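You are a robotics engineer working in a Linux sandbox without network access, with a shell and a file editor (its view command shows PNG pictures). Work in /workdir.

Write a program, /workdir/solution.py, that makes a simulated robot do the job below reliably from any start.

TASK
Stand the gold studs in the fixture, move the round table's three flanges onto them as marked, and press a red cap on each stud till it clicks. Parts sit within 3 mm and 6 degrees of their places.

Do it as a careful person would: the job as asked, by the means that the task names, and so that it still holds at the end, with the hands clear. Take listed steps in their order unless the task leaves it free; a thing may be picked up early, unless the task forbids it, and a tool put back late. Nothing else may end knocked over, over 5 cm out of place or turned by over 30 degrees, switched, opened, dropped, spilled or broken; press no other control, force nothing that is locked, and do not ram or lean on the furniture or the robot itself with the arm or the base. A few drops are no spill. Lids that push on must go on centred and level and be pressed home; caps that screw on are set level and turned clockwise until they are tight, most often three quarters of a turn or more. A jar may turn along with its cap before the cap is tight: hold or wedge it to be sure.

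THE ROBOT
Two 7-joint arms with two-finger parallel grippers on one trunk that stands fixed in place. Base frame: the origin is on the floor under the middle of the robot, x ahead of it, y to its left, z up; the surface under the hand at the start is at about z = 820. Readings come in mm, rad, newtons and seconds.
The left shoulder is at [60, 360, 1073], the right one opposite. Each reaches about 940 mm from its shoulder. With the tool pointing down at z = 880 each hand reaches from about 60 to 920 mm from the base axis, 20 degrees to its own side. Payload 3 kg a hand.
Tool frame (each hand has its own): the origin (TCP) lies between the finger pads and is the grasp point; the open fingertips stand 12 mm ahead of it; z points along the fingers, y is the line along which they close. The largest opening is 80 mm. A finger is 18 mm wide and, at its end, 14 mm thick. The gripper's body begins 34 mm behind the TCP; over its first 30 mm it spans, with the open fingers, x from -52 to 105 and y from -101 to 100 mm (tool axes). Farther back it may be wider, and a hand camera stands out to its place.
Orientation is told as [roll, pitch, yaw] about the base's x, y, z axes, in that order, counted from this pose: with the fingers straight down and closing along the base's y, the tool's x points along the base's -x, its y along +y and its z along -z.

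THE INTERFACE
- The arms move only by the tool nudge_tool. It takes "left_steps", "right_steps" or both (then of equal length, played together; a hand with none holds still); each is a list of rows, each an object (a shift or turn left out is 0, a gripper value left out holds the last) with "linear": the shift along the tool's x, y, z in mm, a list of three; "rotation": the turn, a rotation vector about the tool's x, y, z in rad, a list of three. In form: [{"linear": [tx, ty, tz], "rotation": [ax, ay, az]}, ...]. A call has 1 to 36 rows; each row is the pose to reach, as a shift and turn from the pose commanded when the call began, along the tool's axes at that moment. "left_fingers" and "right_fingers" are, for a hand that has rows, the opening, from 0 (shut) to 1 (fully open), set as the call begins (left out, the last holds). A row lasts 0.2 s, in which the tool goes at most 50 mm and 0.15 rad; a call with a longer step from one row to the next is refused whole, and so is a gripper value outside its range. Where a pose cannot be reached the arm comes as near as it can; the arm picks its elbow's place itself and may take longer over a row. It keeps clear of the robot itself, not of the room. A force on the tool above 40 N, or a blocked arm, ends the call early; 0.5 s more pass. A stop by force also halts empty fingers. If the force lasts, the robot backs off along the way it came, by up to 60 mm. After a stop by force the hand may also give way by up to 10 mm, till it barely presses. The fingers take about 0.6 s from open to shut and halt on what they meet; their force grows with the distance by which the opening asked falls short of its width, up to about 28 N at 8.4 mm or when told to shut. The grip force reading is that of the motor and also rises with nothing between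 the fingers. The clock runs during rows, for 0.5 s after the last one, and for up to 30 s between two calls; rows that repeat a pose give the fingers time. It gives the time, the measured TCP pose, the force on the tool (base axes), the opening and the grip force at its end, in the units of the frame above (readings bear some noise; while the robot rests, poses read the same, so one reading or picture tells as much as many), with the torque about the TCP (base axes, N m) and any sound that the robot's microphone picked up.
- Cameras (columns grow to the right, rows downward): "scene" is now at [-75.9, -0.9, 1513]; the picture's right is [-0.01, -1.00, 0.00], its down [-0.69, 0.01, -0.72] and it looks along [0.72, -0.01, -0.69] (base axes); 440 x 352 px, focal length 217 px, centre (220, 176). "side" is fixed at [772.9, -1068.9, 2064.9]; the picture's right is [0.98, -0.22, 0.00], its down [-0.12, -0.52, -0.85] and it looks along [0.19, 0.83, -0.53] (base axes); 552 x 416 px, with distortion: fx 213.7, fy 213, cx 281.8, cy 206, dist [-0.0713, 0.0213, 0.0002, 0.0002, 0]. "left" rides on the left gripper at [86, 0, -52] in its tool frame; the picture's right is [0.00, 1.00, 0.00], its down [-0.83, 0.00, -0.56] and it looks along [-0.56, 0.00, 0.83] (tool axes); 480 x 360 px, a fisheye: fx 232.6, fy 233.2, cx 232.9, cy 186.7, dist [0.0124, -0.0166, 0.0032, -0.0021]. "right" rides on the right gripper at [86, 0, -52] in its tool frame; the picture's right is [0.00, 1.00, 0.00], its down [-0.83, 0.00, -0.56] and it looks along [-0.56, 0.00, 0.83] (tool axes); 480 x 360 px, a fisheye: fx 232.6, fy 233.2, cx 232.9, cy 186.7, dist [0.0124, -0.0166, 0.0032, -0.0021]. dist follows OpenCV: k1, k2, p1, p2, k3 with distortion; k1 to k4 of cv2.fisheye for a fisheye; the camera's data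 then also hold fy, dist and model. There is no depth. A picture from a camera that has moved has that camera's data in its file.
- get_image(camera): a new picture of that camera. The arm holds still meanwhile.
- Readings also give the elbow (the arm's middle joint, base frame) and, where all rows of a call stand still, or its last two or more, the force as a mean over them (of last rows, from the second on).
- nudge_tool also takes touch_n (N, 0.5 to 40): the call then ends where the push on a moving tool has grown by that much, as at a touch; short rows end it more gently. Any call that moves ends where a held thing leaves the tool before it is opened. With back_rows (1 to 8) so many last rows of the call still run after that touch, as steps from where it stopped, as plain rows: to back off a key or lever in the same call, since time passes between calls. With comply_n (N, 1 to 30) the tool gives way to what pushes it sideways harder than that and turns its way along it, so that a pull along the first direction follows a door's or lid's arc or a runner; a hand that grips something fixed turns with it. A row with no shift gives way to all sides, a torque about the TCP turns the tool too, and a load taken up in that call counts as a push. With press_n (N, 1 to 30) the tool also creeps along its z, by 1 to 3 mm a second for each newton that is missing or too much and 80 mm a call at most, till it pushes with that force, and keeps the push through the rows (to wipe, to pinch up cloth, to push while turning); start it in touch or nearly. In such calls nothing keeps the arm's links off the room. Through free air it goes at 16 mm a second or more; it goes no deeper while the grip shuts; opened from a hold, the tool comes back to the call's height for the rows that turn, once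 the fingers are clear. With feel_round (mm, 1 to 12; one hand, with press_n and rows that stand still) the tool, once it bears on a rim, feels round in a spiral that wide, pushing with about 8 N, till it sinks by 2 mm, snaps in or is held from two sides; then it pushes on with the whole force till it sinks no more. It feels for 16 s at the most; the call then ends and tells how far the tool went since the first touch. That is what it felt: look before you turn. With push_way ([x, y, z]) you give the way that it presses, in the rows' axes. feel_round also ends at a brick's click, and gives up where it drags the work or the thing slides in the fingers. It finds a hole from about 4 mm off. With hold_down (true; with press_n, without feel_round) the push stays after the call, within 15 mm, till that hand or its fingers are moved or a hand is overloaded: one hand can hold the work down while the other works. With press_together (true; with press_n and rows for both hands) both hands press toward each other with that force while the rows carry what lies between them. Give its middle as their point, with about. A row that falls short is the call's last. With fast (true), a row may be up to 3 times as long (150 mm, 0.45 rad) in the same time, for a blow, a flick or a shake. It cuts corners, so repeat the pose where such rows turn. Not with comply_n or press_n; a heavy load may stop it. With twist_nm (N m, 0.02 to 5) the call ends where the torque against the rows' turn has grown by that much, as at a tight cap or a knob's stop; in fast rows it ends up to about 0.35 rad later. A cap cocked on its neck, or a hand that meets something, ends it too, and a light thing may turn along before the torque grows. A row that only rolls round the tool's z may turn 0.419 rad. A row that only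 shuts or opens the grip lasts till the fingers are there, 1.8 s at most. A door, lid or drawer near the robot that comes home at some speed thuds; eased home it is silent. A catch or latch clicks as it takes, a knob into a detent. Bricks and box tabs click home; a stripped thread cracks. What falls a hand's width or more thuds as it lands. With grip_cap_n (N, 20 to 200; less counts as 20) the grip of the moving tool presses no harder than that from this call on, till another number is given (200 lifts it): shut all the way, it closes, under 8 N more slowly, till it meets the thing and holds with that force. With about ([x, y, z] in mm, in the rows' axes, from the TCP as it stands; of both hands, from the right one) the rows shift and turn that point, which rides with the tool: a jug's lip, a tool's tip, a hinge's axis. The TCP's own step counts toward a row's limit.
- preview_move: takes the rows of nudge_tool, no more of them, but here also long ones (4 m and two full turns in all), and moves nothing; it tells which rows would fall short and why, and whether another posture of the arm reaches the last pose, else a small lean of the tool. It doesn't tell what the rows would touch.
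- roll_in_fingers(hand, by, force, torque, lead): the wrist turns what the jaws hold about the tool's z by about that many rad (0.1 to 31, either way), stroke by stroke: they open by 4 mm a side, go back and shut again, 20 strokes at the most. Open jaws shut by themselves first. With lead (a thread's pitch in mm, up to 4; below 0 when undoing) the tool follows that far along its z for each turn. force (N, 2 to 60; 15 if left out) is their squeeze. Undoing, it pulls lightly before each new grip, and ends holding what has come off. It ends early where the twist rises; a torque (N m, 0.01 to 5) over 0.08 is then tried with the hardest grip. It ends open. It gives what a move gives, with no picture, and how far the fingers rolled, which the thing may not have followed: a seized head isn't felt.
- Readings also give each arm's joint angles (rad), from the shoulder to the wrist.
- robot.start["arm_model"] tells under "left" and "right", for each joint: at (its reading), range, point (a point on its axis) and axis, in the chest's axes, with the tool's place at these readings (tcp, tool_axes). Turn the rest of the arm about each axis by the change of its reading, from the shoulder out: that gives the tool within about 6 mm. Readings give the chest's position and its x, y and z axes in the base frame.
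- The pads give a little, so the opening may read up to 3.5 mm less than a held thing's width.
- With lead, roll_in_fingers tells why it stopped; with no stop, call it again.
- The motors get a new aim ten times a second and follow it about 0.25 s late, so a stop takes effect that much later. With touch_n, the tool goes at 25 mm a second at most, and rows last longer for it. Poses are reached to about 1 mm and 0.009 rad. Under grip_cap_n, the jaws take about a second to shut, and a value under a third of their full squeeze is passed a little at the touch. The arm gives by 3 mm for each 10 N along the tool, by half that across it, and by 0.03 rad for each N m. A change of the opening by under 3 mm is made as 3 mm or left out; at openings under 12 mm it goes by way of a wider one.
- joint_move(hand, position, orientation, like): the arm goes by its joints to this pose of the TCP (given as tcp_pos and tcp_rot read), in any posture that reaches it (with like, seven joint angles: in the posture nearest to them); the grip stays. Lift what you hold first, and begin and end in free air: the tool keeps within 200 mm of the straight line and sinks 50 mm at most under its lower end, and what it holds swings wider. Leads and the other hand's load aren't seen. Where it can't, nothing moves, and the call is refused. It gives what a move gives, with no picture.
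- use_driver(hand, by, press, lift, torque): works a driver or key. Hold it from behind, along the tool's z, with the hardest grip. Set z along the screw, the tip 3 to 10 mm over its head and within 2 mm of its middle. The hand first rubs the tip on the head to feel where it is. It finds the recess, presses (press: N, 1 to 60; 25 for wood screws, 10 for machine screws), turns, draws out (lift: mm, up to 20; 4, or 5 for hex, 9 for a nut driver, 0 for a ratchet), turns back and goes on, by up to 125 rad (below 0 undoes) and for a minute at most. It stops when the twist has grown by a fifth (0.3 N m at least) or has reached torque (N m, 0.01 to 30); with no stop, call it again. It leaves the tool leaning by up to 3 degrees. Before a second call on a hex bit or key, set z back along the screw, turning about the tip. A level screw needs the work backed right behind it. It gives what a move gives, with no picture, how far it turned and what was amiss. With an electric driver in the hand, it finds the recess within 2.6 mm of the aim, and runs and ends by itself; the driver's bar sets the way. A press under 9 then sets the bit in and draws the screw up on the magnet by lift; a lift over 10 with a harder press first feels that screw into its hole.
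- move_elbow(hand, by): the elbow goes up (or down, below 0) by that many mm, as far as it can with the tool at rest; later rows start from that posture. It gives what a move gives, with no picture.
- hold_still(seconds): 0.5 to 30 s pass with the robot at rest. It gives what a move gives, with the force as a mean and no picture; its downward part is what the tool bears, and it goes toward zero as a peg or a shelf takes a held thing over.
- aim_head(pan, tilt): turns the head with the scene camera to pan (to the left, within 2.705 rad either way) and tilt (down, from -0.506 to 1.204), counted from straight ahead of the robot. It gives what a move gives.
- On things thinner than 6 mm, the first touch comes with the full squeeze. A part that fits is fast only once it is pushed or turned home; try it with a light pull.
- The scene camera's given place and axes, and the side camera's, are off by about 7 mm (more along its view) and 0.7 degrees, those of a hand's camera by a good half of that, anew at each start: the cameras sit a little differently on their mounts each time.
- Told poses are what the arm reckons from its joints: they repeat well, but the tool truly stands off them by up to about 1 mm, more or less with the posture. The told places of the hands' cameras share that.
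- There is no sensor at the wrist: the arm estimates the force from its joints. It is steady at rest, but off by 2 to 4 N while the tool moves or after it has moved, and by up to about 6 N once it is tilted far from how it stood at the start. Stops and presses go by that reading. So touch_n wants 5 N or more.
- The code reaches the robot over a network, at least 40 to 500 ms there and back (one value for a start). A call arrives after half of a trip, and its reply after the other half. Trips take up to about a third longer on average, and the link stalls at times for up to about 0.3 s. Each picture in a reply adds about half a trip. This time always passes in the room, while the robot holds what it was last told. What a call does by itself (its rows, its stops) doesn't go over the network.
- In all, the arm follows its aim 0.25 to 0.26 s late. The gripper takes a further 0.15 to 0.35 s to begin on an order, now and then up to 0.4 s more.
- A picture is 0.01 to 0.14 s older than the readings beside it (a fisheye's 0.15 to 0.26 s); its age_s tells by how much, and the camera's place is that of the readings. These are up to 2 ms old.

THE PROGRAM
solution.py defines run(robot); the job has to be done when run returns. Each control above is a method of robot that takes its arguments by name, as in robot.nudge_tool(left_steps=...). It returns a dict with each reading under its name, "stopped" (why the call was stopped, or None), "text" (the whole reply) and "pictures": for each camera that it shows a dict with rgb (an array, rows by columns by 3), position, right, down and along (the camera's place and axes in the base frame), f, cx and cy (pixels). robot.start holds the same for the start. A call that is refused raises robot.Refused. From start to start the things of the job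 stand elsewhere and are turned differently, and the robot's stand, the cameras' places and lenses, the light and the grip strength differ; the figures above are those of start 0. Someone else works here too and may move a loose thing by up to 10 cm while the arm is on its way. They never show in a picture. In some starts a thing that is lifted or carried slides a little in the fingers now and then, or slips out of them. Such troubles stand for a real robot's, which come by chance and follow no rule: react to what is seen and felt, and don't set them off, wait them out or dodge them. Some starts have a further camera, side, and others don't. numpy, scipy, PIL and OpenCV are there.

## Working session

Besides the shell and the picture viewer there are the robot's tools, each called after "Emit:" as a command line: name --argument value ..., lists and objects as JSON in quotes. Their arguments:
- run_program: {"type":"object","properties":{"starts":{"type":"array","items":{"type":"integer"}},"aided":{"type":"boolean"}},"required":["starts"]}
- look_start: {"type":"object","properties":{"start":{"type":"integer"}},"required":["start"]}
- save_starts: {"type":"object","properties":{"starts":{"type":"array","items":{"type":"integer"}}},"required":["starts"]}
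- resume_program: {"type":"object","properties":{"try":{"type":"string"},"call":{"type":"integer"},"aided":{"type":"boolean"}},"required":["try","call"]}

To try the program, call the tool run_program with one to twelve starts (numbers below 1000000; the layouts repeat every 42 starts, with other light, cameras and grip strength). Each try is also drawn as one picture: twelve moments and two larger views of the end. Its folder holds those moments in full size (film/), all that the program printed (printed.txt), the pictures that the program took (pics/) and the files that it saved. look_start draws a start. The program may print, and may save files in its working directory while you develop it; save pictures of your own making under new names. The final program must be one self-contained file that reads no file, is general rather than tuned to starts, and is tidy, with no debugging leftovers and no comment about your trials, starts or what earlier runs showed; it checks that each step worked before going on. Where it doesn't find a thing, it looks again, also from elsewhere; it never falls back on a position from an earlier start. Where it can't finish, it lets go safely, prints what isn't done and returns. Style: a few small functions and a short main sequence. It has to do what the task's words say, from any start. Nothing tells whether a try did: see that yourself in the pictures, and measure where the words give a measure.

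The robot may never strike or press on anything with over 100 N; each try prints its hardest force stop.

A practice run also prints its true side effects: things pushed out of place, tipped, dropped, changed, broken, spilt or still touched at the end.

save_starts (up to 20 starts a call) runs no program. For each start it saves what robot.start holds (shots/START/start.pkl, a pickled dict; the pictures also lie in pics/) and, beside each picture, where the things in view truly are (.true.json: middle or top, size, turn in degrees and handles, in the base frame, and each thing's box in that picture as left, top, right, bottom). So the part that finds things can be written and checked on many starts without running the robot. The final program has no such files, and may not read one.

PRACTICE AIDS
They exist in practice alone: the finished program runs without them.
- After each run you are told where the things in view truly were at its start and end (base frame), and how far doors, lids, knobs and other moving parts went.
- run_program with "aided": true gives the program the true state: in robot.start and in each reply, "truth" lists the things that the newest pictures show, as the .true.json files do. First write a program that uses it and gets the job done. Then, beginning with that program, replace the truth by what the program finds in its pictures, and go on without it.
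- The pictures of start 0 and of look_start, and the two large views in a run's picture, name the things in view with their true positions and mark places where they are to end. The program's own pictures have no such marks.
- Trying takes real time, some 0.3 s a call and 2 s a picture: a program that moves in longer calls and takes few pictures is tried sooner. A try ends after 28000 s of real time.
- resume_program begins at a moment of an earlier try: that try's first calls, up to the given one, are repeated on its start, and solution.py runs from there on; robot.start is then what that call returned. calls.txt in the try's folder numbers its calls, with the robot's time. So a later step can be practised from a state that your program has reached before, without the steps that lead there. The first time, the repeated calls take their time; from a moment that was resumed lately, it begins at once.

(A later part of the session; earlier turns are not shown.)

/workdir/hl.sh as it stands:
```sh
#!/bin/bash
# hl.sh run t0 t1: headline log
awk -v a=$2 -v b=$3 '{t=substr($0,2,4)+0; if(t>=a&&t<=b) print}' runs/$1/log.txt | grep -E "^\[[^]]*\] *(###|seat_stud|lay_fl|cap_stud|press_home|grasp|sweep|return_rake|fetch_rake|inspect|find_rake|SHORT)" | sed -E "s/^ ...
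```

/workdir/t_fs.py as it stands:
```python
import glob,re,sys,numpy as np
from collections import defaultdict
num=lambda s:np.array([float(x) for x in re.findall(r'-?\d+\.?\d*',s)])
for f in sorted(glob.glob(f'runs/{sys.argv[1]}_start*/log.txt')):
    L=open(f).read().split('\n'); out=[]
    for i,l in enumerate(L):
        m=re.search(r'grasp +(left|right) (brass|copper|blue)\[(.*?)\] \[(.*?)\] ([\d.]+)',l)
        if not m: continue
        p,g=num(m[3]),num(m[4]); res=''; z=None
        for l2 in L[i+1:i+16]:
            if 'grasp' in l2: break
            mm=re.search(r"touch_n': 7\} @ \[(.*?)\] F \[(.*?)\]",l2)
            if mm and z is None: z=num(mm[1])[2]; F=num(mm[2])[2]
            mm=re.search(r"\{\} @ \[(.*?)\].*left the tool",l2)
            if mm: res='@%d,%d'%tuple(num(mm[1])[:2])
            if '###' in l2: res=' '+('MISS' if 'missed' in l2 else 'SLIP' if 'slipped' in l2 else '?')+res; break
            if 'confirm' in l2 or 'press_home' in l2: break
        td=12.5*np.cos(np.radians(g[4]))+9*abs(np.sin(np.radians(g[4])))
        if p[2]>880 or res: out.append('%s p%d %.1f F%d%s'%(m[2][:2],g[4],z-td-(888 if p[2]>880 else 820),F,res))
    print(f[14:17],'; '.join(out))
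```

Emit:
run_program --starts '[305,322,323,326,328,331,333,327,313,308,332,306]' --aided true

```text
start 305: the program ran to its end; ended at 1445 s after 906 calls; force stops 0; side effects: none; picture: runs/038_start305/film.png
truly, at the start (base frame, mm): gold stud middle [679.0, -408.0, 838.0], turned 134.0 degrees; gold stud middle [594.0, -64.0, 838.0], turned -112.0 degrees; gold stud middle [749.0, -310.0, 838.0], turned 102.0 degrees; gold stud middle [603.0, -403.0, 838.0], turned 64.0 degrees; gold stud middle [770.0, -141.0, 838.0], turned 78.0 degrees; gold stud middle [704.0, -320.0, 838.0], turned 28.0 degrees; brass flange middle [916.0, 45.0, 894.0], turned -129.0 degrees; copper flange middle [865.0, 303.0, 891.0], turned -180.0 degrees; blue flange middle [737.0, 175.0, 891.0], turned -90.0 degrees; red thread cap middle [606.0, -361.0, 827.0], turned -15.0 degrees; red thread cap middle [657.0, 84.0, 831.0], turned 4.0 degrees; red thread cap middle [732.0, -366.0, 827.0], turned -30.0 degrees; red thread cap middle [659.0, -243.0, 835.0], turned -20.0 degrees; red thread cap middle [600.0, -105.0, 827.0], turned 126.0 degrees; red thread cap middle [710.0, 56.0, 827.0], turned -73.0 degrees; round table power switch middle [681.0, -48.0, 872.0], turned to 0.0 degrees (shut 0.0, open 90.0)
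truly, at the end (base frame, mm): gold stud middle [625.0, 279.0, 851.0], turned 135.0 degrees; gold stud middle [625.0, 120.0, 851.0], turned -49.0 degrees; gold stud middle [625.0, 154.0, 851.0], turned -167.0 degrees; gold stud middle [626.0, 29.0, 851.0], turned 47.0 degrees; gold stud middle [625.0, 246.0, 851.0], turned 58.0 degrees; brass flange middle [626.0, 326.0, 839.0], turned -90.0 degrees; copper flange middle [625.0, 201.0, 839.0], turned 90.0 degrees; blue flange middle [625.0, 76.0, 839.0], turned -90.0 degrees; red thread cap middle [625.0, 371.0, 860.0], turned -13.0 degrees; red thread cap middle [625.0, 120.0, 860.0], turned -46.0 degrees; red thread cap middle [625.0, 279.0, 860.0], turned 18.0 degrees; red thread cap middle [625.0, 246.0, 860.0], turned -164.0 degrees; red thread cap middle [625.0, 154.0, 860.0], turned 58.0 degrees; red thread cap middle [626.0, 29.0, 860.0], turned -46.0 degrees; zinc-plated flange middle [703.0, 545.0, 839.0], turned 176.0 degrees; blackened flange middle [703.0, 545.0, 833.0], turned 86.0 degrees
truly, parts that move: round table power switch turns from 0 (shut) to 90 (open) degrees: 0 at the start, 0 to 0 on the way, 0 at the end; small round table turns from 0 (shut) to 360 (open) degrees: 0 at the start, 0 to 0 on the way, -0 at the end; round table index button slides from 0 (shut) to 4 (open) mm: -0 at the start, -0 to -0 on the way, -0 at the end; scale power button slides from 0 (shut) to 4 (open) mm: -0 at the start, -0 to -0 on the way, -0 at the end; scale pan slides from 0 (shut) to 8 (open) mm: -0 at the start, -0 to -0 on the way, -0 at the end; scale tare button slides from 0 (shut) to 4 (open) mm: -0 at the start, -0 to -0 on the way, -0 at the end; gauge plunger slides from 0 (shut) to 70 (open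) mm: 0 at the start, 0 to 0 on the way, 0 at the end; upper bench drawer slides from 0 (shut) to 360 (open) mm: 0 at the start, 0 to 0 on the way, 0 at the end
[1109] Setback: a copper has slipped out
[1444] Done.

start 322: the program ran to its end; ended at 1519 s after 848 calls; force stops 0; side effects: none; picture: runs/038_start322/film.png
truly, at the start (base frame, mm): gold stud middle [664.0, -210.0, 838.0], turned 58.0 degrees; gold stud middle [602.0, -104.0, 843.0], turned -90.0 degrees; gold stud middle [716.0, -45.0, 838.0], turned 106.0 degrees; gold stud middle [680.0, -282.0, 838.0], turned -75.0 degrees; gold stud middle [727.0, 98.0, 838.0], turned 165.0 degrees; gold stud middle [551.0, -253.0, 838.0], turned -63.0 degrees; brass flange middle [792.0, 168.0, 893.0], turned 113.0 degrees; copper flange middle [840.0, 363.0, 893.0], turned 113.0 degrees; blue flange middle [687.0, 275.0, 891.0], turned -90.0 degrees; red thread cap middle [704.0, -226.0, 827.0], turned -165.0 degrees; red thread cap middle [554.0, -197.0, 835.0], turned 62.0 degrees; red thread cap middle [549.0, -337.0, 827.0], turned -145.0 degrees; red thread cap middle [641.0, -274.0, 827.0], turned 179.0 degrees; red thread cap middle [617.0, -66.0, 835.0], turned -144.0 degrees; red thread cap middle [564.0, 48.0, 827.0], turned 123.0 degrees; round table power switch middle [631.0, 52.0, 872.0], turned to 0.0 degrees (shut 0.0, open 90.0)
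truly, at the end (base frame, mm): gold stud middle [576.0, 346.0, 851.0], turned 92.0 degrees; gold stud middle [575.0, 129.0, 851.0], turned 47.0 degrees; gold stud middle [575.0, 221.0, 851.0], turned -135.0 degrees; gold stud middle [575.0, 379.0, 851.0], turned -33.0 degrees; brass flange middle [574.0, 425.0, 839.0], turned 90.0 degrees; copper flange middle [576.0, 300.0, 839.0], turned -90.0 degrees; blue flange middle [575.0, 176.0, 839.0], turned 90.0 degrees; red thread cap middle [576.0, 346.0, 860.0], turned -135.0 degrees; red thread cap middle [575.0, 379.0, 860.0], turned -46.0 degrees; red thread cap middle [575.0, 129.0, 860.0], turned 51.0 degrees; red thread cap middle [576.0, 253.0, 860.0], turned 134.0 degrees; red thread cap middle [575.0, 221.0, 860.0], turned 46.0 degrees; zinc-plated flange middle [613.0, 634.0, 839.0], turned -177.0 degrees; blackened flange middle [613.0, 634.0, 833.0], turned 93.0 degrees; green tray middle [613.0, 634.0, 840.0], turned -87.0 degrees; bare studded flange middle [635.0, -665.0, 837.0], turned -98.0 degrees
truly, parts that move: round table power switch turns from 0 (shut) to 90 (open) degrees: 0 at the start, 0 to 0 on the way, 0 at the end; small round table turns from 0 (shut) to 360 (open) degrees: -0 at the start, -0 to -0 on the way, 0 at the end; round table index button slides from 0 (shut) to 4 (open) mm: -0 at the start, -0 to -0 on the way, -0 at the end; upper bench drawer slides from 0 (shut) to 360 (open) mm: 0 at the start, 0 to 0 on the way, 0 at the end; gauge plunger slides from 0 (shut) to 70 (open) mm: 0 at the start, 0 to 0 on the way, 0 at the end; arbor press ram slides from 0 (shut) to 42 (open) mm: 0 at the start, 0 to 0 on the way, 0 at the end; scale pan slides from 0 (shut) to 8 (open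) mm: -0 at the start, -0 to -0 on the way, -0 at the end; scale tare button slides from 0 (shut) to 4 (open) mm: -0 at the start, -0 to -0 on the way, -0 at the end
[764] Setback: a stud has slipped out
[945] Setback: a blue has slipped out
[1283] Setback: a cap has slipped out
[1519] Done.

start 323: the program ran to its end; ended at 1769 s after 1063 calls; force stops 0; side effects: none; picture: runs/038_start323/film.png
truly, at the start (base frame, mm): gold stud middle [628.0, 61.0, 838.0], turned -38.0 degrees; gold stud middle [562.0, 175.0, 838.0], turned 76.0 degrees; gold stud middle [539.0, -159.0, 838.0], turned -139.0 degrees; gold stud middle [458.0, 89.0, 838.0], turned -88.0 degrees; gold stud middle [540.0, -304.0, 838.0], turned -154.0 degrees; gold stud middle [442.0, -251.0, 838.0], turned -15.0 degrees; brass flange middle [756.0, 132.0, 894.0], turned 165.0 degrees; copper flange middle [684.0, 418.0, 893.0], turned 5.0 degrees; blue flange middle [616.0, 307.0, 891.0], turned -150.0 degrees; red thread cap middle [550.0, -226.0, 827.0], turned -11.0 degrees; red thread cap middle [466.0, -308.0, 827.0], turned 149.0 degrees; red thread cap middle [461.0, -175.0, 835.0], turned -112.0 degrees; red thread cap middle [442.0, 18.0, 827.0], turned -11.0 degrees; red thread cap middle [541.0, -90.0, 827.0], turned -22.0 degrees; red thread cap middle [479.0, 33.0, 827.0], turned -2.0 degrees; gauge plunger middle [803.0, -315.0, 1027.0], slid to 0.0 (shut 0.0, open 70.0)
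truly, at the end (base frame, mm): gold stud middle [474.0, 221.0, 851.0], turned -164.0 degrees; gold stud middle [475.0, 379.0, 851.0], turned -138.0 degrees; gold stud middle [475.0, 346.0, 851.0], turned 145.0 degrees; brass flange middle [475.0, 426.0, 839.0], turned 90.0 degrees; copper flange middle [475.0, 301.0, 839.0], turned -89.0 degrees; blue flange middle [475.0, 175.0, 839.0], turned 91.0 degrees; red thread cap middle [475.0, 379.0, 860.0], turned 104.0 degrees; red thread cap middle [475.0, 128.0, 860.0], turned 51.0 degrees; red thread cap middle [475.0, 254.0, 860.0], turned 15.0 degrees; red thread cap middle [475.0, 346.0, 860.0], turned 74.0 degrees; red thread cap middle [474.0, 221.0, 860.0], turned -9.0 degrees; zinc-plated flange middle [548.0, 647.0, 839.0], turned 179.0 degrees; brass nut middle [617.0, -504.0, 830.0], turned -87.0 degrees; blackened flange middle [548.0, 647.0, 833.0], turned 89.0 degrees; green tray middle [548.0, 647.0, 840.0], turned -91.0 degrees; bare studded flange middle [535.0, -665.0, 837.0], turned -98.0 degrees
truly, parts that move: gauge plunger slides from 0 (shut) to 70 (open) mm: 0 at the start, 0 to 0 on the way, 0 at the end; round table power switch turns from 0 (shut) to 90 (open) degrees: 0 at the start, 0 to 0 on the way, 0 at the end; small round table turns from 0 (shut) to 360 (open) degrees: -0 at the start, -0 to -0 on the way, 0 at the end; round table index button slides from 0 (shut) to 4 (open) mm: -0 at the start, -0 to -0 on the way, -0 at the end; scale power button slides from 0 (shut) to 4 (open) mm: -0 at the start, -0 to -0 on the way, -0 at the end; scale pan slides from 0 (shut) to 8 (open) mm: -0 at the start, -0 to -0 on the way, -0 at the end
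[962] Setback: a brass has slipped out
[1216] Setback: a blue has slipped out
[1247] Setback: a stud has slipped out
[1411] Setback: a blue has slipped out
[1768] Done.

start 326: the program ran to its end; ended at 1418 s after 833 calls; force stops 0; side effects: none; picture: runs/038_start326/film.png
truly, at the start (base frame, mm): gold stud middle [485.0, -287.0, 838.0], turned -100.0 degrees; gold stud middle [541.0, -52.0, 838.0], turned 123.0 degrees; gold stud middle [542.0, 181.0, 838.0], turned -122.0 degrees; gold stud middle [540.0, -127.0, 838.0], turned 0.0 degrees; gold stud middle [431.0, -263.0, 838.0], turned -155.0 degrees; gold stud middle [502.0, -211.0, 843.0], turned -90.0 degrees; brass flange middle [781.0, 140.0, 894.0], turned -127.0 degrees; copper flange middle [700.0, 383.0, 893.0], turned -94.0 degrees; blue flange middle [592.0, 317.0, 894.0], turned 91.0 degrees; red thread cap middle [599.0, -223.0, 827.0], turned 169.0 degrees; red thread cap middle [434.0, 82.0, 827.0], turned 6.0 degrees; red thread cap middle [488.0, -79.0, 835.0], turned -84.0 degrees; red thread cap middle [444.0, 36.0, 827.0], turned -92.0 degrees; red thread cap middle [477.0, -344.0, 827.0], turned 170.0 degrees; red thread cap middle [551.0, -237.0, 827.0], turned 176.0 degrees; gauge plunger middle [803.0, -315.0, 1027.0], slid to 0.0 (shut 0.0, open 70.0)
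truly, at the end (base frame, mm): gold stud middle [476.0, 129.0, 851.0], turned 44.0 degrees; gold stud middle [474.0, 346.0, 851.0], turned -30.0 degrees; gold stud middle [474.0, 379.0, 851.0], turned -60.0 degrees; brass flange middle [475.0, 424.0, 839.0], turned 90.0 degrees; copper flange middle [476.0, 300.0, 839.0], turned -90.0 degrees; blue flange middle [475.0, 176.0, 839.0], turned 90.0 degrees; red thread cap middle [474.0, 346.0, 860.0], turned 134.0 degrees; red thread cap middle [476.0, 129.0, 860.0], turned 15.0 degrees; red thread cap middle [475.0, 254.0, 860.0], turned 75.0 degrees; red thread cap middle [475.0, 221.0, 860.0], turned 135.0 degrees; red thread cap middle [474.0, 379.0, 860.0], turned 102.0 degrees; zinc-plated flange middle [559.0, 625.0, 839.0], turned 178.0 degrees; blackened flange middle [559.0, 625.0, 833.0], turned 88.0 degrees; green tray middle [559.0, 625.0, 840.0], turned -92.0 degrees; steel flange middle [559.0, 625.0, 827.0], turned -90.0 degrees; brass nut middle [618.0, -504.0, 830.0], turned -87.0 degrees
truly, parts that move: gauge plunger slides from 0 (shut) to 70 (open) mm: 0 at the start, 0 to 0 on the way, 0 at the end; small round table turns from 0 (shut) to 360 (open) degrees: 0 at the start, 0 to 0 on the way, 0 at the end; round table power switch turns from 0 (shut) to 90 (open) degrees: 0 at the start, 0 to 0 on the way, 0 at the end; round table index button slides from 0 (shut) to 4 (open) mm: -0 at the start, -0 to -0 on the way, -0 at the end; scale pan slides from 0 (shut) to 8 (open) mm: -0 at the start, -0 to -0 on the way, -0 at the end; scale power button slides from 0 (shut) to 4 (open) mm: -0 at the start, -0 to -0 on the way, -0 at the end
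[873] Setback: a brass has slipped out
[929] Setback: a brass has slipped out
[1417] Done.

start 328: the program ran to its end; ended at 1540 s after 1065 calls; force stops 0; side effects: none; picture: runs/038_start328/film.png
truly, at the start (base frame, mm): gold stud middle [544.0, 19.0, 838.0], turned 158.0 degrees; gold stud middle [442.0, 116.0, 842.0], turned 52.0 degrees; gold stud middle [552.0, -378.0, 838.0], turned -72.0 degrees; gold stud middle [443.0, -80.0, 838.0], turned 115.0 degrees; gold stud middle [625.0, -147.0, 838.0], turned 102.0 degrees; gold stud middle [433.0, -406.0, 838.0], turned 33.0 degrees; brass flange middle [767.0, 63.0, 894.0], turned 70.0 degrees; copper flange middle [752.0, 282.0, 891.0], turned 157.0 degrees; blue flange middle [614.0, 166.0, 894.0], turned 103.0 degrees; red thread cap middle [487.0, -147.0, 828.0], turned 80.0 degrees; red thread cap middle [582.0, -340.0, 827.0], turned -20.0 degrees; red thread cap middle [530.0, -244.0, 827.0], turned -6.0 degrees; red thread cap middle [446.0, -17.0, 827.0], turned 87.0 degrees; red thread cap middle [454.0, -364.0, 827.0], turned 169.0 degrees; red thread cap middle [488.0, -420.0, 827.0], turned 91.0 degrees; scale power button middle [736.0, -222.0, 861.0], slid to -0.0 (shut 0.0, open 4.0)
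truly, at the end (base frame, mm): gold stud middle [476.0, 246.0, 851.0], turned 20.0 degrees; gold stud middle [475.0, 28.0, 851.0], turned -78.0 degrees; gold stud middle [476.0, 279.0, 851.0], turned -135.0 degrees; gold stud middle [476.0, 121.0, 851.0], turned -65.0 degrees; brass flange middle [476.0, 324.0, 839.0], turned 91.0 degrees; copper flange middle [476.0, 200.0, 839.0], turned 91.0 degrees; blue flange middle [475.0, 75.0, 839.0], turned 90.0 degrees; red thread cap middle [476.0, 154.0, 860.0], turned 0.0 degrees; red thread cap middle [476.0, 279.0, 860.0], turned -16.0 degrees; red thread cap middle [476.0, 246.0, 860.0], turned -44.0 degrees; red thread cap middle [476.0, 121.0, 860.0], turned 16.0 degrees; red thread cap middle [475.0, 28.0, 860.0], turned 73.0 degrees; zinc-plated flange middle [529.0, 526.0, 839.0], turned 168.0 degrees; blackened flange middle [529.0, 526.0, 833.0], turned 78.0 degrees; green tray middle [529.0, 526.0, 840.0], turned -102.0 degrees; steel flange middle [529.0, 526.0, 827.0], turned -101.0 degrees
truly, parts that move: scale power button slides from 0 (shut) to 4 (open) mm: -0 at the start, -0 to -0 on the way, -0 at the end; small round table turns from 0 (shut) to 360 (open) degrees: -0 at the start, -0 to -0 on the way, -0 at the end; round table power switch turns from 0 (shut) to 90 (open) degrees: 0 at the start, 0 to 0 on the way, 0 at the end; round table index button slides from 0 (shut) to 4 (open) mm: -0 at the start, -0 to -0 on the way, -0 at the end; gauge plunger slides from 0 (shut) to 70 (open) mm: 0 at the start, 0 to 0 on the way, 0 at the end
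[633] Setback: a stud has slipped out
[717] Setback: a stud has slipped out
[787] Setback: a stud is not where it was
[863] Setback: a stud has slipped out
[1095] Setback: the fingers missed a copper
[1322] Setback: a cap has slipped out
[1539] Done.

start 331: the program ran to its end; ended at 1900 s after 1250 calls; force stops 0; side effects: none; picture: runs/038_start331/film.png
truly, at the start (base frame, mm): gold stud middle [638.0, 124.0, 842.0], turned -6.0 degrees; gold stud middle [775.0, -352.0, 838.0], turned 168.0 degrees; gold stud middle [751.0, -119.0, 827.0], turned -180.0 degrees; gold stud middle [791.0, -270.0, 838.0], turned 82.0 degrees; gold stud middle [778.0, 68.0, 838.0], turned -89.0 degrees; brass flange middle [938.0, 77.0, 894.0], turned 171.0 degrees; copper flange middle [915.0, 353.0, 891.0], turned 180.0 degrees; blue flange middle [830.0, 203.0, 894.0], turned -145.0 degrees; red thread cap middle [740.0, -292.0, 827.0], turned 121.0 degrees; red thread cap middle [633.0, -297.0, 827.0], turned 131.0 degrees; red thread cap middle [692.0, -142.0, 835.0], turned 121.0 degrees; red thread cap middle [634.0, -63.0, 827.0], turned 81.0 degrees; red thread cap middle [629.0, -8.0, 827.0], turned -106.0 degrees; red thread cap middle [682.0, -371.0, 827.0], turned -19.0 degrees; round table index button middle [731.0, -59.0, 865.0], slid to -0.0 (shut 0.0, open 4.0); stud middle [799.0, -189.0, 841.0], turned 88.0 degrees
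truly, at the end (base frame, mm): gold stud middle [675.0, 205.0, 851.0], turned 54.0 degrees; gold stud middle [675.0, 296.0, 851.0], turned 163.0 degrees; gold stud middle [675.0, 329.0, 851.0], turned 51.0 degrees; gold stud middle [675.0, 79.0, 851.0], turned -45.0 degrees; brass flange middle [675.0, 376.0, 839.0], turned 90.0 degrees; copper flange middle [675.0, 251.0, 839.0], turned 90.0 degrees; blue flange middle [676.0, 126.0, 839.0], turned 91.0 degrees; red thread cap middle [675.0, 296.0, 860.0], turned 141.0 degrees; red thread cap middle [675.0, 329.0, 860.0], turned 44.0 degrees; red thread cap middle [675.0, 205.0, 860.0], turned 104.0 degrees; red thread cap middle [675.0, 171.0, 860.0], turned 99.0 degrees; red thread cap middle [675.0, 79.0, 860.0], turned -135.0 degrees; red thread cap middle [675.0, 421.0, 860.0], turned 137.0 degrees
truly, parts that move: round table index button slides from 0 (shut) to 4 (open) mm: -0 at the start, -0 to -0 on the way, -0 at the end; round table power switch turns from 0 (shut) to 90 (open) degrees: 0 at the start, 0 to 0 on the way, 0 at the end; small round table turns from 0 (shut) to 360 (open) degrees: -0 at the start, -0 to -0 on the way, 0 at the end; upper bench drawer slides from 0 (shut) to 360 (open) mm: 0 at the start, 0 to 0 on the way, 0 at the end; lower bench drawer slides from 0 (shut) to 360 (open) mm: 0 at the start, 0 to 0 on the way, 0 at the end; first press button slides from 0 (shut) to 4 (open) mm: -0 at the start, -0 to -0 on the way, -0 at the end; gauge plunger slides from 0 (shut) to 70 (open) mm: 0 at the start, 0 to 0 on the way, 0 at the end; scale pan slides from 0 (shut) to 8 (open) mm: -0 at the start, -0 to -0 on the way, -0 at the end
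[234] Setback: a stud has slipped out
[386] Setback: a cap has slipped out
[955] Setback: a stud has slipped out
[1085] Setback: a brass has slipped out
[1162] Setback: a copper has slipped out
[1225] Setback: a copper has slipped out
[1386] Setback: a brass has slipped out
[1733] Setback: a cap has slipped out
[1900] Done.

start 333: the program ran to its end; ended at 1313 s after 816 calls; force stops 0; side effects: none; picture: runs/038_start333/film.png
truly, at the start (base frame, mm): gold stud middle [719.0, -39.0, 838.0], turned -74.0 degrees; gold stud middle [544.0, 115.0, 842.0], turned -146.0 degrees; gold stud middle [640.0, -148.0, 838.0], turned 92.0 degrees; gold stud middle [547.0, -311.0, 838.0], turned -139.0 degrees; gold stud middle [663.0, 183.0, 838.0], turned -168.0 degrees; gold stud middle [560.0, -31.0, 838.0], turned 148.0 degrees; brass flange middle [807.0, 192.0, 894.0], turned 29.0 degrees; copper flange middle [831.0, 362.0, 893.0], turned -117.0 degrees; blue flange middle [665.0, 243.0, 893.0], turned 100.0 degrees; red thread cap middle [539.0, 21.0, 827.0], turned -4.0 degrees; red thread cap middle [674.0, -211.0, 827.0], turned 1.0 degrees; red thread cap middle [688.0, -258.0, 827.0], turned 112.0 degrees; red thread cap middle [693.0, -343.0, 827.0], turned 36.0 degrees; red thread cap middle [548.0, -256.0, 827.0], turned 131.0 degrees; red thread cap middle [628.0, -281.0, 827.0], turned 85.0 degrees; small round table middle [815.0, 275.0, 882.0], turned to -0.0 degrees (shut 0.0, open 360.0)
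truly, at the end (base frame, mm): gold stud middle [576.0, 254.0, 851.0], turned -14.0 degrees; gold stud middle [575.0, 221.0, 851.0], turned -85.0 degrees; gold stud middle [576.0, 379.0, 851.0], turned -108.0 degrees; gold stud middle [576.0, 129.0, 851.0], turned 147.0 degrees; gold stud middle [576.0, 346.0, 851.0], turned 137.0 degrees; brass flange middle [576.0, 425.0, 839.0], turned -90.0 degrees; copper flange middle [575.0, 300.0, 839.0], turned 90.0 degrees; blue flange middle [575.0, 176.0, 839.0], turned 90.0 degrees; red thread cap middle [576.0, 129.0, 860.0], turned 75.0 degrees; red thread cap middle [575.0, 221.0, 860.0], turned 166.0 degrees; red thread cap middle [576.0, 254.0, 860.0], turned 46.0 degrees; red thread cap middle [576.0, 379.0, 860.0], turned 74.0 degrees; red thread cap middle [576.0, 346.0, 860.0], turned 135.0 degrees; zinc-plated flange middle [627.0, 625.0, 839.0], turned 161.0 degrees; blackened flange middle [627.0, 625.0, 833.0], turned 71.0 degrees; green tray middle [627.0, 625.0, 840.0], turned -109.0 degrees
truly, parts that move: small round table turns from 0 (shut) to 360 (open) degrees: -0 at the start, -0 to -0 on the way, 0 at the end; round table power switch turns from 0 (shut) to 90 (open) degrees: 0 at the start, 0 to 0 on the way, 0 at the end; round table index button slides from 0 (shut) to 4 (open) mm: -0 at the start, -0 to -0 on the way, -0 at the end; gauge plunger slides from 0 (shut) to 70 (open) mm: 0 at the start, 0 to 0 on the way, 0 at the end; upper bench drawer slides from 0 (shut) to 360 (open) mm: 0 at the start, 0 to 0 on the way, 0 at the end; arbor press ram slides from 0 (shut) to 42 (open) mm: 0 at the start, 0 to 0 on the way, 0 at the end; scale pan slides from 0 (shut) to 8 (open) mm: -0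 at the start, -0 to -0 on the way, -0 at the end; scale tare button slides from 0 (shut) to 4 (open) mm: -0 at the start, -0 to -0 on the way, -0 at the end
[1312] Done.

start 327: the program ran to its end; ended at 1606 s after 1032 calls; force stops 0; side effects: none; picture: runs/038_start327/film.png
truly, at the start (base frame, mm): gold stud middle [590.0, 20.0, 838.0], turned 36.0 degrees; gold stud middle [726.0, 95.0, 838.0], turned 66.0 degrees; gold stud middle [627.0, -350.0, 838.0], turned 132.0 degrees; gold stud middle [773.0, -100.0, 838.0], turned 32.0 degrees; gold stud middle [688.0, 153.0, 838.0], turned -104.0 degrees; gold stud middle [687.0, -131.0, 838.0], turned -160.0 degrees; brass flange middle [865.0, 97.0, 891.0], turned 0.0 degrees; copper flange middle [879.0, 308.0, 894.0], turned -116.0 degrees; blue flange middle [737.0, 225.0, 891.0], turned -90.0 degrees; red thread cap middle [583.0, 131.0, 830.0], turned -162.0 degrees; red thread cap middle [591.0, -33.0, 827.0], turned -142.0 degrees; red thread cap middle [709.0, -273.0, 827.0], turned -103.0 degrees; red thread cap middle [606.0, -73.0, 827.0], turned 75.0 degrees; red thread cap middle [685.0, 69.0, 827.0], turned -165.0 degrees; round table index button middle [681.0, -59.0, 865.0], slid to -0.0 (shut 0.0, open 4.0); round table power switch middle [681.0, 2.0, 872.0], turned to 0.0 degrees (shut 0.0, open 90.0)
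truly, at the end (base frame, mm): gold stud middle [625.0, 328.0, 851.0], turned 67.0 degrees; gold stud middle [626.0, 171.0, 851.0], turned -153.0 degrees; gold stud middle [626.0, 295.0, 851.0], turned 33.0 degrees; gold stud middle [626.0, 204.0, 851.0], turned -64.0 degrees; gold stud middle [626.0, 79.0, 851.0], turned 105.0 degrees; brass flange middle [625.0, 375.0, 839.0], turned -90.0 degrees; copper flange middle [625.0, 250.0, 839.0], turned 90.0 degrees; blue flange middle [625.0, 126.0, 839.0], turned -90.0 degrees; red thread cap middle [626.0, 204.0, 860.0], turned -116.0 degrees; red thread cap middle [626.0, 295.0, 860.0], turned 133.0 degrees; red thread cap middle [626.0, 171.0, 860.0], turned 43.0 degrees; red thread cap middle [625.0, 328.0, 860.0], turned -45.0 degrees; red thread cap middle [626.0, 79.0, 860.0], turned -104.0 degrees; zinc-plated flange middle [683.0, 575.0, 839.0], turned -179.0 degrees; blackened flange middle [683.0, 575.0, 833.0], turned 91.0 degrees; green tray middle [683.0, 575.0, 840.0], turned -89.0 degrees
truly, parts that move: round table index button slides from 0 (shut) to 4 (open) mm: -0 at the start, -0 to -0 on the way, -0 at the end; round table power switch turns from 0 (shut) to 90 (open) degrees: 0 at the start, 0 to 0 on the way, 0 at the end; small round table turns from 0 (shut) to 360 (open) degrees: -0 at the start, -0 to -0 on the way, -0 at the end; upper bench drawer slides from 0 (shut) to 360 (open) mm: 0 at the start, 0 to 0 on the way, 0 at the end; scale power button slides from 0 (shut) to 4 (open) mm: -0 at the start, -0 to -0 on the way, -0 at the end; scale pan slides from 0 (shut) to 8 (open) mm: -0 at the start, -0 to -0 on the way, -0 at the end
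[972] Setback: a brass has slipped out
[1031] Setback: a brass has slipped out
[1083] Setback: a brass has slipped out
[1135] Setback: a brass has slipped out
[1605] Done.

start 313: the program ran to its end; ended at 2221 s after 1320 calls; force stops 0; side effects: none; picture: runs/038_start313/film.png
truly, at the start (base frame, mm): gold stud middle [489.0, -202.0, 838.0], turned 70.0 degrees; gold stud middle [507.0, 43.0, 827.0], turned -66.0 degrees; gold stud middle [506.0, 104.0, 838.0], turned -15.0 degrees; gold stud middle [633.0, -245.0, 838.0], turned 80.0 degrees; gold stud middle [619.0, -195.0, 838.0], turned -176.0 degrees; brass flange middle [824.0, 244.0, 893.0], turned 113.0 degrees; copper flange middle [812.0, 414.0, 894.0], turned -4.0 degrees; blue flange middle [667.0, 368.0, 891.0], turned 78.0 degrees; red thread cap middle [636.0, 191.0, 827.0], turned 173.0 degrees; red thread cap middle [680.0, 13.0, 827.0], turned 109.0 degrees; red thread cap middle [535.0, -278.0, 827.0], turned 75.0 degrees; red thread cap middle [556.0, -230.0, 827.0], turned 47.0 degrees; red thread cap middle [605.0, -5.0, 827.0], turned -14.0 degrees; red thread cap middle [562.0, -68.0, 835.0], turned 118.0 degrees; gauge plunger middle [853.0, -265.0, 1027.0], slid to 0.0 (shut 0.0, open 70.0); round table power switch middle [581.0, 102.0, 872.0], turned to 0.0 degrees (shut 0.0, open 90.0)
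truly, at the end (base frame, mm): gold stud middle [525.0, 429.0, 851.0], turned -167.0 degrees; gold stud middle [525.0, 396.0, 851.0], turned -75.0 degrees; brass flange middle [526.0, 476.0, 839.0], turned -89.0 degrees; copper flange middle [525.0, 351.0, 839.0], turned -90.0 degrees; blue flange middle [526.0, 225.0, 839.0], turned -90.0 degrees; red thread cap middle [525.0, 271.0, 860.0], turned 165.0 degrees; red thread cap middle [524.0, 304.0, 860.0], turned 15.0 degrees; red thread cap middle [525.0, 429.0, 860.0], turned -16.0 degrees; red thread cap middle [525.0, 396.0, 860.0], turned -15.0 degrees; red thread cap middle [525.0, 179.0, 860.0], turned 103.0 degrees; bare studded flange middle [585.0, -615.0, 837.0], turned -97.0 degrees; zinc-plated flange middle [536.0, 687.0, 839.0], turned -174.0 degrees; blackened flange middle [536.0, 687.0, 833.0], turned 96.0 degrees; green tray middle [536.0, 687.0, 840.0], turned -84.0 degrees; brass nut middle [668.0, -454.0, 830.0], turned -87.0 degrees; studded test flange middle [670.0, -500.0, 837.0], turned -87.0 degrees
truly, parts that move: gauge plunger slides from 0 (shut) to 70 (open) mm: 0 at the start, 0 to 0 on the way, 0 at the end; round table power switch turns from 0 (shut) to 90 (open) degrees: 0 at the start, 0 to 0 on the way, 0 at the end; round table index button slides from 0 (shut) to 4 (open) mm: -0 at the start, -0 to -0 on the way, -0 at the end; small round table turns from 0 (shut) to 360 (open) degrees: 0 at the start, 0 to 0 on the way, -0 at the end; upper bench drawer slides from 0 (shut) to 360 (open) mm: 0 at the start, 0 to 0 on the way, 0 at the end; arbor press ram slides from 0 (shut) to 42 (open) mm: 0 at the start, 0 to 0 on the way, 0 at the end; scale pan slides from 0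 (shut) to 8 (open) mm: -0 at the start, -0 to -0 on the way, -0 at the end; scale power button slides from 0 (shut) to 4 (open) mm: -0 at the start, -0 to -0 on the way, -0 at the end
[851] Setback: a stud is out of reach
[1088] Setback: a rake has slipped out
[1129] Setback: a rake has slipped out
[1201] Setback: a stud has slipped out
[1286] Setback: a stud has slipped out
[1687] Setback: a brass has slipped out
[1753] Setback: the brass flange does not go over its studs
[2031] Setback: a cap is not where it was
[2220] Done.

start 308: the program ran to its end; ended at 2414 s after 1256 calls; force stops 0; side effects: none; picture: runs/038_start308/film.png
truly, at the start (base frame, mm): gold stud middle [690.0, 1.0, 838.0], turned 163.0 degrees; gold stud middle [688.0, -460.0, 838.0], turned 60.0 degrees; gold stud middle [535.0, -480.0, 838.0], turned -107.0 degrees; gold stud middle [516.0, -55.0, 827.0], turned -116.0 degrees; gold stud middle [708.0, -531.0, 838.0], turned -36.0 degrees; gold stud middle [727.0, -191.0, 827.0], turned -4.0 degrees; brass flange middle [833.0, -9.0, 893.0], turned 45.0 degrees; copper flange middle [828.0, 161.0, 893.0], turned -84.0 degrees; blue flange middle [677.0, 93.0, 894.0], turned -40.0 degrees; red thread cap middle [642.0, 21.0, 827.0], turned 111.0 degrees; red thread cap middle [634.0, -366.0, 827.0], turned -149.0 degrees; red thread cap middle [652.0, -101.0, 827.0], turned -120.0 degrees; red thread cap middle [532.0, -143.0, 827.0], turned -73.0 degrees; red thread cap middle [543.0, -95.0, 827.0], turned 106.0 degrees; round table index button middle [631.0, -209.0, 865.0], slid to -0.0 (shut 0.0, open 4.0); round table power switch middle [631.0, -148.0, 872.0], turned to 0.0 degrees (shut 0.0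, open 90.0)
truly, at the end (base frame, mm): gold stud middle [575.0, 20.0, 851.0], turned 44.0 degrees; gold stud middle [575.0, 145.0, 851.0], turned 0.0 degrees; gold stud middle [576.0, 179.0, 851.0], turned -37.0 degrees; gold stud middle [575.0, -72.0, 851.0], turned 56.0 degrees; brass flange middle [575.0, 226.0, 839.0], turned 90.0 degrees; copper flange middle [575.0, 100.0, 839.0], turned -89.0 degrees; blue flange middle [574.0, -25.0, 839.0], turned -90.0 degrees; red thread cap middle [575.0, -72.0, 860.0], turned -166.0 degrees; red thread cap middle [576.0, 271.0, 860.0], turned 141.0 degrees; red thread cap middle [575.0, 20.0, 860.0], turned 147.0 degrees; red thread cap middle [575.0, 54.0, 860.0], turned -82.0 degrees; red thread cap middle [576.0, 179.0, 860.0], turned 75.0 degrees; red thread cap middle [575.0, 145.0, 860.0], turned -40.0 degrees; zinc-plated flange middle [643.0, 450.0, 839.0], turned 180.0 degrees; blackened flange middle [643.0, 450.0, 833.0], turned 90.0 degrees; green tray middle [643.0, 450.0, 840.0], turned -90.0 degrees
truly, parts that move: round table index button slides from 0 (shut) to 4 (open) mm: -0 at the start, -0 to -0 on the way, -0 at the end; round table power switch turns from 0 (shut) to 90 (open) degrees: 0 at the start, 0 to 0.1 on the way, -0 at the end; small round table turns from 0 (shut) to 360 (open) degrees: -0 at the start, -0 to -0 on the way, -0 at the end; gauge plunger slides from 0 (shut) to 70 (open) mm: 0 at the start, 0 to 0 on the way, 0 at the end; arbor press ram slides from 0 (shut) to 42 (open) mm: 0 at the start, 0 to 0 on the way, 0 at the end; upper bench drawer slides from 0 (shut) to 360 (open) mm: 0 at the start, 0 to 0 on the way, 0 at the end; scale power button slides from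 0 (shut) to 4 (open) mm: -0 at the start, -0 to -0 on the way, -0 at the end; first press button slides from 0 (shut) to 4 (open) mm: -0 at the start, -0 to -0 on the way, -0 at the end
[1213] Setback: the hand met something on its way to a cap
[1900] Setback: the fingers missed a brass
[1979] Setback: a brass has slipped out
[2413] Done.

start 332: the program ran to its end; ended at 1442 s after 934 calls; force stops 0; side effects: none; picture: runs/038_start332/film.png
truly, at the start (base frame, mm): gold stud middle [794.0, 236.0, 838.0], turned 78.0 degrees; gold stud middle [669.0, 72.0, 838.0], turned -56.0 degrees; gold stud middle [638.0, 29.0, 838.0], turned 122.0 degrees; gold stud middle [756.0, -273.0, 838.0], turned -32.0 degrees; gold stud middle [780.0, -232.0, 838.0], turned 63.0 degrees; gold stud middle [633.0, 146.0, 838.0], turned 159.0 degrees; brass flange middle [929.0, 185.0, 893.0], turned 175.0 degrees; copper flange middle [924.0, 412.0, 894.0], turned 83.0 degrees; blue flange middle [787.0, 325.0, 891.0], turned -90.0 degrees; red thread cap middle [748.0, -5.0, 827.0], turned 59.0 degrees; red thread cap middle [653.0, -264.0, 827.0], turned 160.0 degrees; red thread cap middle [777.0, -192.0, 827.0], turned 79.0 degrees; red thread cap middle [685.0, -213.0, 827.0], turned 56.0 degrees; red thread cap middle [642.0, -209.0, 827.0], turned 85.0 degrees; round table power switch middle [731.0, 102.0, 872.0], turned to 0.0 degrees (shut 0.0, open 90.0); round table index button middle [731.0, 41.0, 865.0], slid to -0.0 (shut 0.0, open 4.0)
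truly, at the end (base frame, mm): gold stud middle [676.0, 179.0, 851.0], turned 117.0 degrees; gold stud middle [675.0, 304.0, 851.0], turned 3.0 degrees; gold stud middle [676.0, 396.0, 851.0], turned 122.0 degrees; gold stud middle [676.0, 429.0, 851.0], turned 93.0 degrees; brass flange middle [675.0, 476.0, 839.0], turned 90.0 degrees; copper flange middle [675.0, 351.0, 839.0], turned 90.0 degrees; blue flange middle [675.0, 226.0, 839.0], turned 89.0 degrees; red thread cap middle [676.0, 271.0, 860.0], turned -20.0 degrees; red thread cap middle [676.0, 179.0, 860.0], turned -45.0 degrees; red thread cap middle [675.0, 304.0, 860.0], turned 22.0 degrees; red thread cap middle [676.0, 396.0, 860.0], turned 104.0 degrees; red thread cap middle [676.0, 429.0, 860.0], turned 75.0 degrees; bare studded flange middle [735.0, -615.0, 837.0], turned -98.0 degrees
truly, parts that move: round table power switch turns from 0 (shut) to 90 (open) degrees: 0 at the start, 0 to 0 on the way, 0 at the end; round table index button slides from 0 (shut) to 4 (open) mm: -0 at the start, -0 to -0 on the way, -0 at the end; small round table turns from 0 (shut) to 360 (open) degrees: 0 at the start, 0 to 0 on the way, 0 at the end; upper bench drawer slides from 0 (shut) to 360 (open) mm: 0 at the start, 0 to 0 on the way, 0 at the end; gauge plunger slides from 0 (shut) to 70 (open) mm: 0 at the start, 0 to 0 on the way, 0 at the end; scale power button slides from 0 (shut) to 4 (open) mm: -0 at the start, -0 to -0 on the way, -0 at the end; arbor press ram slides from 0 (shut) to 42 (open) mm: 0 at the start, 0 to 0 on the way, 0 at the end; lower bench drawer slides from 0 (shut) to 360 (open) mm: 0 at the start, 0 to 0 on the way, 0 at the end
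[579] Setback: the left hand did not get there (out of reach)
[1441] Done.

start 306: the program ran to its end; ended at 1628 s after 899 calls; force stops 1, the hardest at 40 N; side effects: none; picture: runs/038_start306/film.png
truly, at the start (base frame, mm): gold stud middle [478.0, -269.0, 838.0], turned -83.0 degrees; gold stud middle [450.0, -349.0, 838.0], turned 13.0 degrees; gold stud middle [582.0, 99.0, 841.0], turned 80.0 degrees; gold stud middle [618.0, 134.0, 838.0], turned -144.0 degrees; gold stud middle [600.0, -223.0, 838.0], turned 159.0 degrees; gold stud middle [457.0, 12.0, 838.0], turned 34.0 degrees; brass flange middle [767.0, 144.0, 894.0], turned -155.0 degrees; copper flange middle [715.0, 417.0, 894.0], turned 162.0 degrees; blue flange middle [620.0, 263.0, 894.0], turned -80.0 degrees; red thread cap middle [625.0, 20.0, 827.0], turned 80.0 degrees; red thread cap middle [577.0, 169.0, 827.0], turned 14.0 degrees; red thread cap middle [499.0, -207.0, 835.0], turned 161.0 degrees; red thread cap middle [441.0, 70.0, 827.0], turned 87.0 degrees; red thread cap middle [564.0, -318.0, 827.0], turned 150.0 degrees; gauge plunger middle [803.0, -315.0, 1027.0], slid to 0.0 (shut 0.0, open 70.0); stud middle [599.0, -139.0, 841.0], turned 88.0 degrees
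truly, at the end (base frame, mm): gold stud middle [475.0, 346.0, 851.0], turned 44.0 degrees; gold stud middle [476.0, 129.0, 851.0], turned 177.0 degrees; gold stud middle [475.0, 380.0, 851.0], turned -169.0 degrees; brass flange middle [474.0, 426.0, 839.0], turned -90.0 degrees; copper flange middle [475.0, 300.0, 839.0], turned -89.0 degrees; blue flange middle [475.0, 175.0, 839.0], turned -90.0 degrees; red thread cap middle [476.0, 129.0, 860.0], turned 135.0 degrees; red thread cap middle [475.0, 253.0, 860.0], turned -45.0 degrees; red thread cap middle [474.0, 221.0, 860.0], turned -67.0 degrees; red thread cap middle [475.0, 380.0, 860.0], turned 13.0 degrees; red thread cap middle [475.0, 346.0, 860.0], turned 15.0 degrees; zinc-plated flange middle [551.0, 622.0, 839.0], turned 171.0 degrees; blackened flange middle [551.0, 622.0, 833.0], turned 81.0 degrees; green tray middle [551.0, 622.0, 840.0], turned -99.0 degrees; steel flange middle [551.0, 622.0, 827.0], turned -97.0 degrees; brass nut middle [617.0, -504.0, 830.0], turned -87.0 degrees
truly, parts that move: gauge plunger slides from 0 (shut) to 70 (open) mm: 0 at the start, 0 to 0 on the way, 0 at the end; small round table turns from 0 (shut) to 360 (open) degrees: -0 at the start, -0 to -0 on the way, -0 at the end; round table power switch turns from 0 (shut) to 90 (open) degrees: 0 at the start, 0 to 0 on the way, 0 at the end; round table index button slides from 0 (shut) to 4 (open) mm: -0 at the start, -0 to -0 on the way, -0 at the end; first press button slides from 0 (shut) to 4 (open) mm: -0 at the start, -0 to -0 on the way, -0 at the end; upper bench drawer slides from 0 (shut) to 360 (open) mm: 0 at the start, 0 to 0 on the way, 0 at the end; arbor press ram slides from 0 (shut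) to 42 (open) mm: 0 at the start, 0 to 0 on the way, 0 at the end; scale power button slides from 0 (shut) to 4 (open) mm: -0 at the start, -0 to -0 on the way, -0 at the end
[1628] Done.
```

```bash
cd /workdir; python t_fs.py 038; grep -B3 -A2 "passed its lim" runs/038_start306/log.txt | cut -c1-220; ./hl.sh 038_start323 1150 1450 130
```

```text
305 br p53 1.6 F2; bl p0 0.6 F1; co p17 0.8 F2 SLIP@0,100; co p-12 1.7 F2
306 co p0 1.6 F1; br p-6 4.2 F2; bl p0 3.2 F3
308 bl p0 3.7 F1; co p-12 1.0 F0; br p-33 3.7 F0 MISS; br p-33 3.3 F0 SLIP@-10,-55; br p-33 3.2 F0
313 bl p-12 2.9 F6; br p-6 1.7 F3; br p0 1.2 F2 SLIP@-371,202; br p0 1.0 F0 ?; co p-6 1.4 F2
322 bl p0 1.3 F0 SLIP@-403,335; br p6 2.9 F2; co p-6 0.6 F0
323 br p0 4.0 F1; br p0 1.6 F1 SLIP@-345,18; co p12 1.9 F2; bl p53 1.6 F4 SLIP@-85,8; bl p22 1.7 F0 SLIP@-92,10; bl p-6 2.6 F1
326 br p-24 1.4 F1 SLIP@62,-178; br p12 2.7 F3 SLIP@7,-191; br p-6 1.5 F2; bl p0 3.5 F2; co p-12 1.7 F2
327 br p30 1.0 F0 SLIP@0,-100; br p-24 1.3 F0 SLIP@-4,-101; br p-33 2.7 F0 SLIP@-6,-158; br p38 2.0 F0 SLIP@-5,-157; bl p0 0.7 F-1; br p30 0.9 F0; co p-24 0.9 F0
328 br p12 3.1 F1; co p-12 3.4 F0 MISS; co p-24 2.4 F0; bl p0 2.9 F0
331 br p45 1.8 F1 SLIP@-26,-16; co p38 1.5 F1 SLIP@2,101; co p30 1.8 F0 SLIP@-5,158; co p-33 2.2 F1; br p45 0.7 F2; br p0 1.5 F0 SLIP@-344,140; bl p-6 3.6 F1
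332 br p45 2.4 F-1; bl p0 1.1 F-1; co p53 0.8 F-1
333 bl p-6 3.5 F0; co p0 4.0 F0; br p0 0.6 F0
[1282|1254|c702|v94]  nudge l {'left_fingers': 0.4} @ [-268.   150.7  858.3] F [0.1 0.4 2.8] w 31.6 stop: None  
[1284|1255|c703|v94] press_home  brass[-240.   150.   839.    90.1   -0.3] 
[1289|1258|c706|v94]  nudge l {'left_fingers': 0.42} @ [-240.4  149.4  892.5] F [ 0.1 -1.6 -0.6] w 34.7 stop: None  
[1293|1260|c707|v94]  nudge l {'touch_n': 6} @ [-240.3  150.4  854.2] F [-1.4  0.3  2.4] w 34.7 stop: stopped in row 14 (left hand): the force on the tool passed its limit   
[1294|1261|c708|v94]  nudge l {'press_n': 10} @ [-240.1  150.2  854.1] F [-3.7  0.   9.6] w 34.7 stop: None  
[1296|1263|c709|v94] tidy  blue[-93.8 -11.7 894.   99.8   0. ] 2.4 
1164 c676 v96 lay_flange copper[-340 -325 823 16 0 ] 
1170 c682 v97 grasp left copper[-340 -325 823 16 0 ] [382 -76 833 16 0 0 ] 17 
1190 c693 v98 press_home copper[-240 25 839 -89 0] 
1210 c705 v99 grasp left blue[-98 32 891 29 0 ] [630 284 903 29 53 0 ] 17 
1216 c708 v99 SHORT left at [629 284 933 29 52 0 ] goal [629 284 945 29 53 0 ] rows 4 from [630 284 914 29 53 0 ] joints [-0, 0, 0
1217 c709 v99 ### Setback: a blue has slipped out
1236 c725 v102 grasp left stud[-241 -54 853 60 -0] [477 219 862 -30 0 0 ] 10 
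1248 c730 v102 ### Setback: a stud has slipped out
1288 c759 v108 grasp left stud[-376 -321 827 55 -97 ] [340 -43 834 -125 0 0 ] 10 
1319 c776 v110 grasp left stud[-338 -456 827 -0 -97 ] [368 -180 836 -0 -30 0 ] 10 
1337 c786 v111 seat_stud stud[-428 -456 838 -0 0 ] 
1344 c792 v112 grasp left stud[-427 -456 838 -0 0 ] [288 -180 847 0 0 0 ] 10 
1365 c803 v113 inspect 
1404 c833 v120 grasp left blue[-106 34 891 30 0 ] [622 286 904 -149 22 0 ] 17 
1410 c836 v120 SHORT left at [623 285 933 -149 22 0 ] goal [622 285 946 -149 22 0 ] rows 4 from [622 286 915 -149 22 0 ] joints [0
1411 c837 v120 ### Setback: a blue has slipped out
1421 c847 v122 inspect 
```

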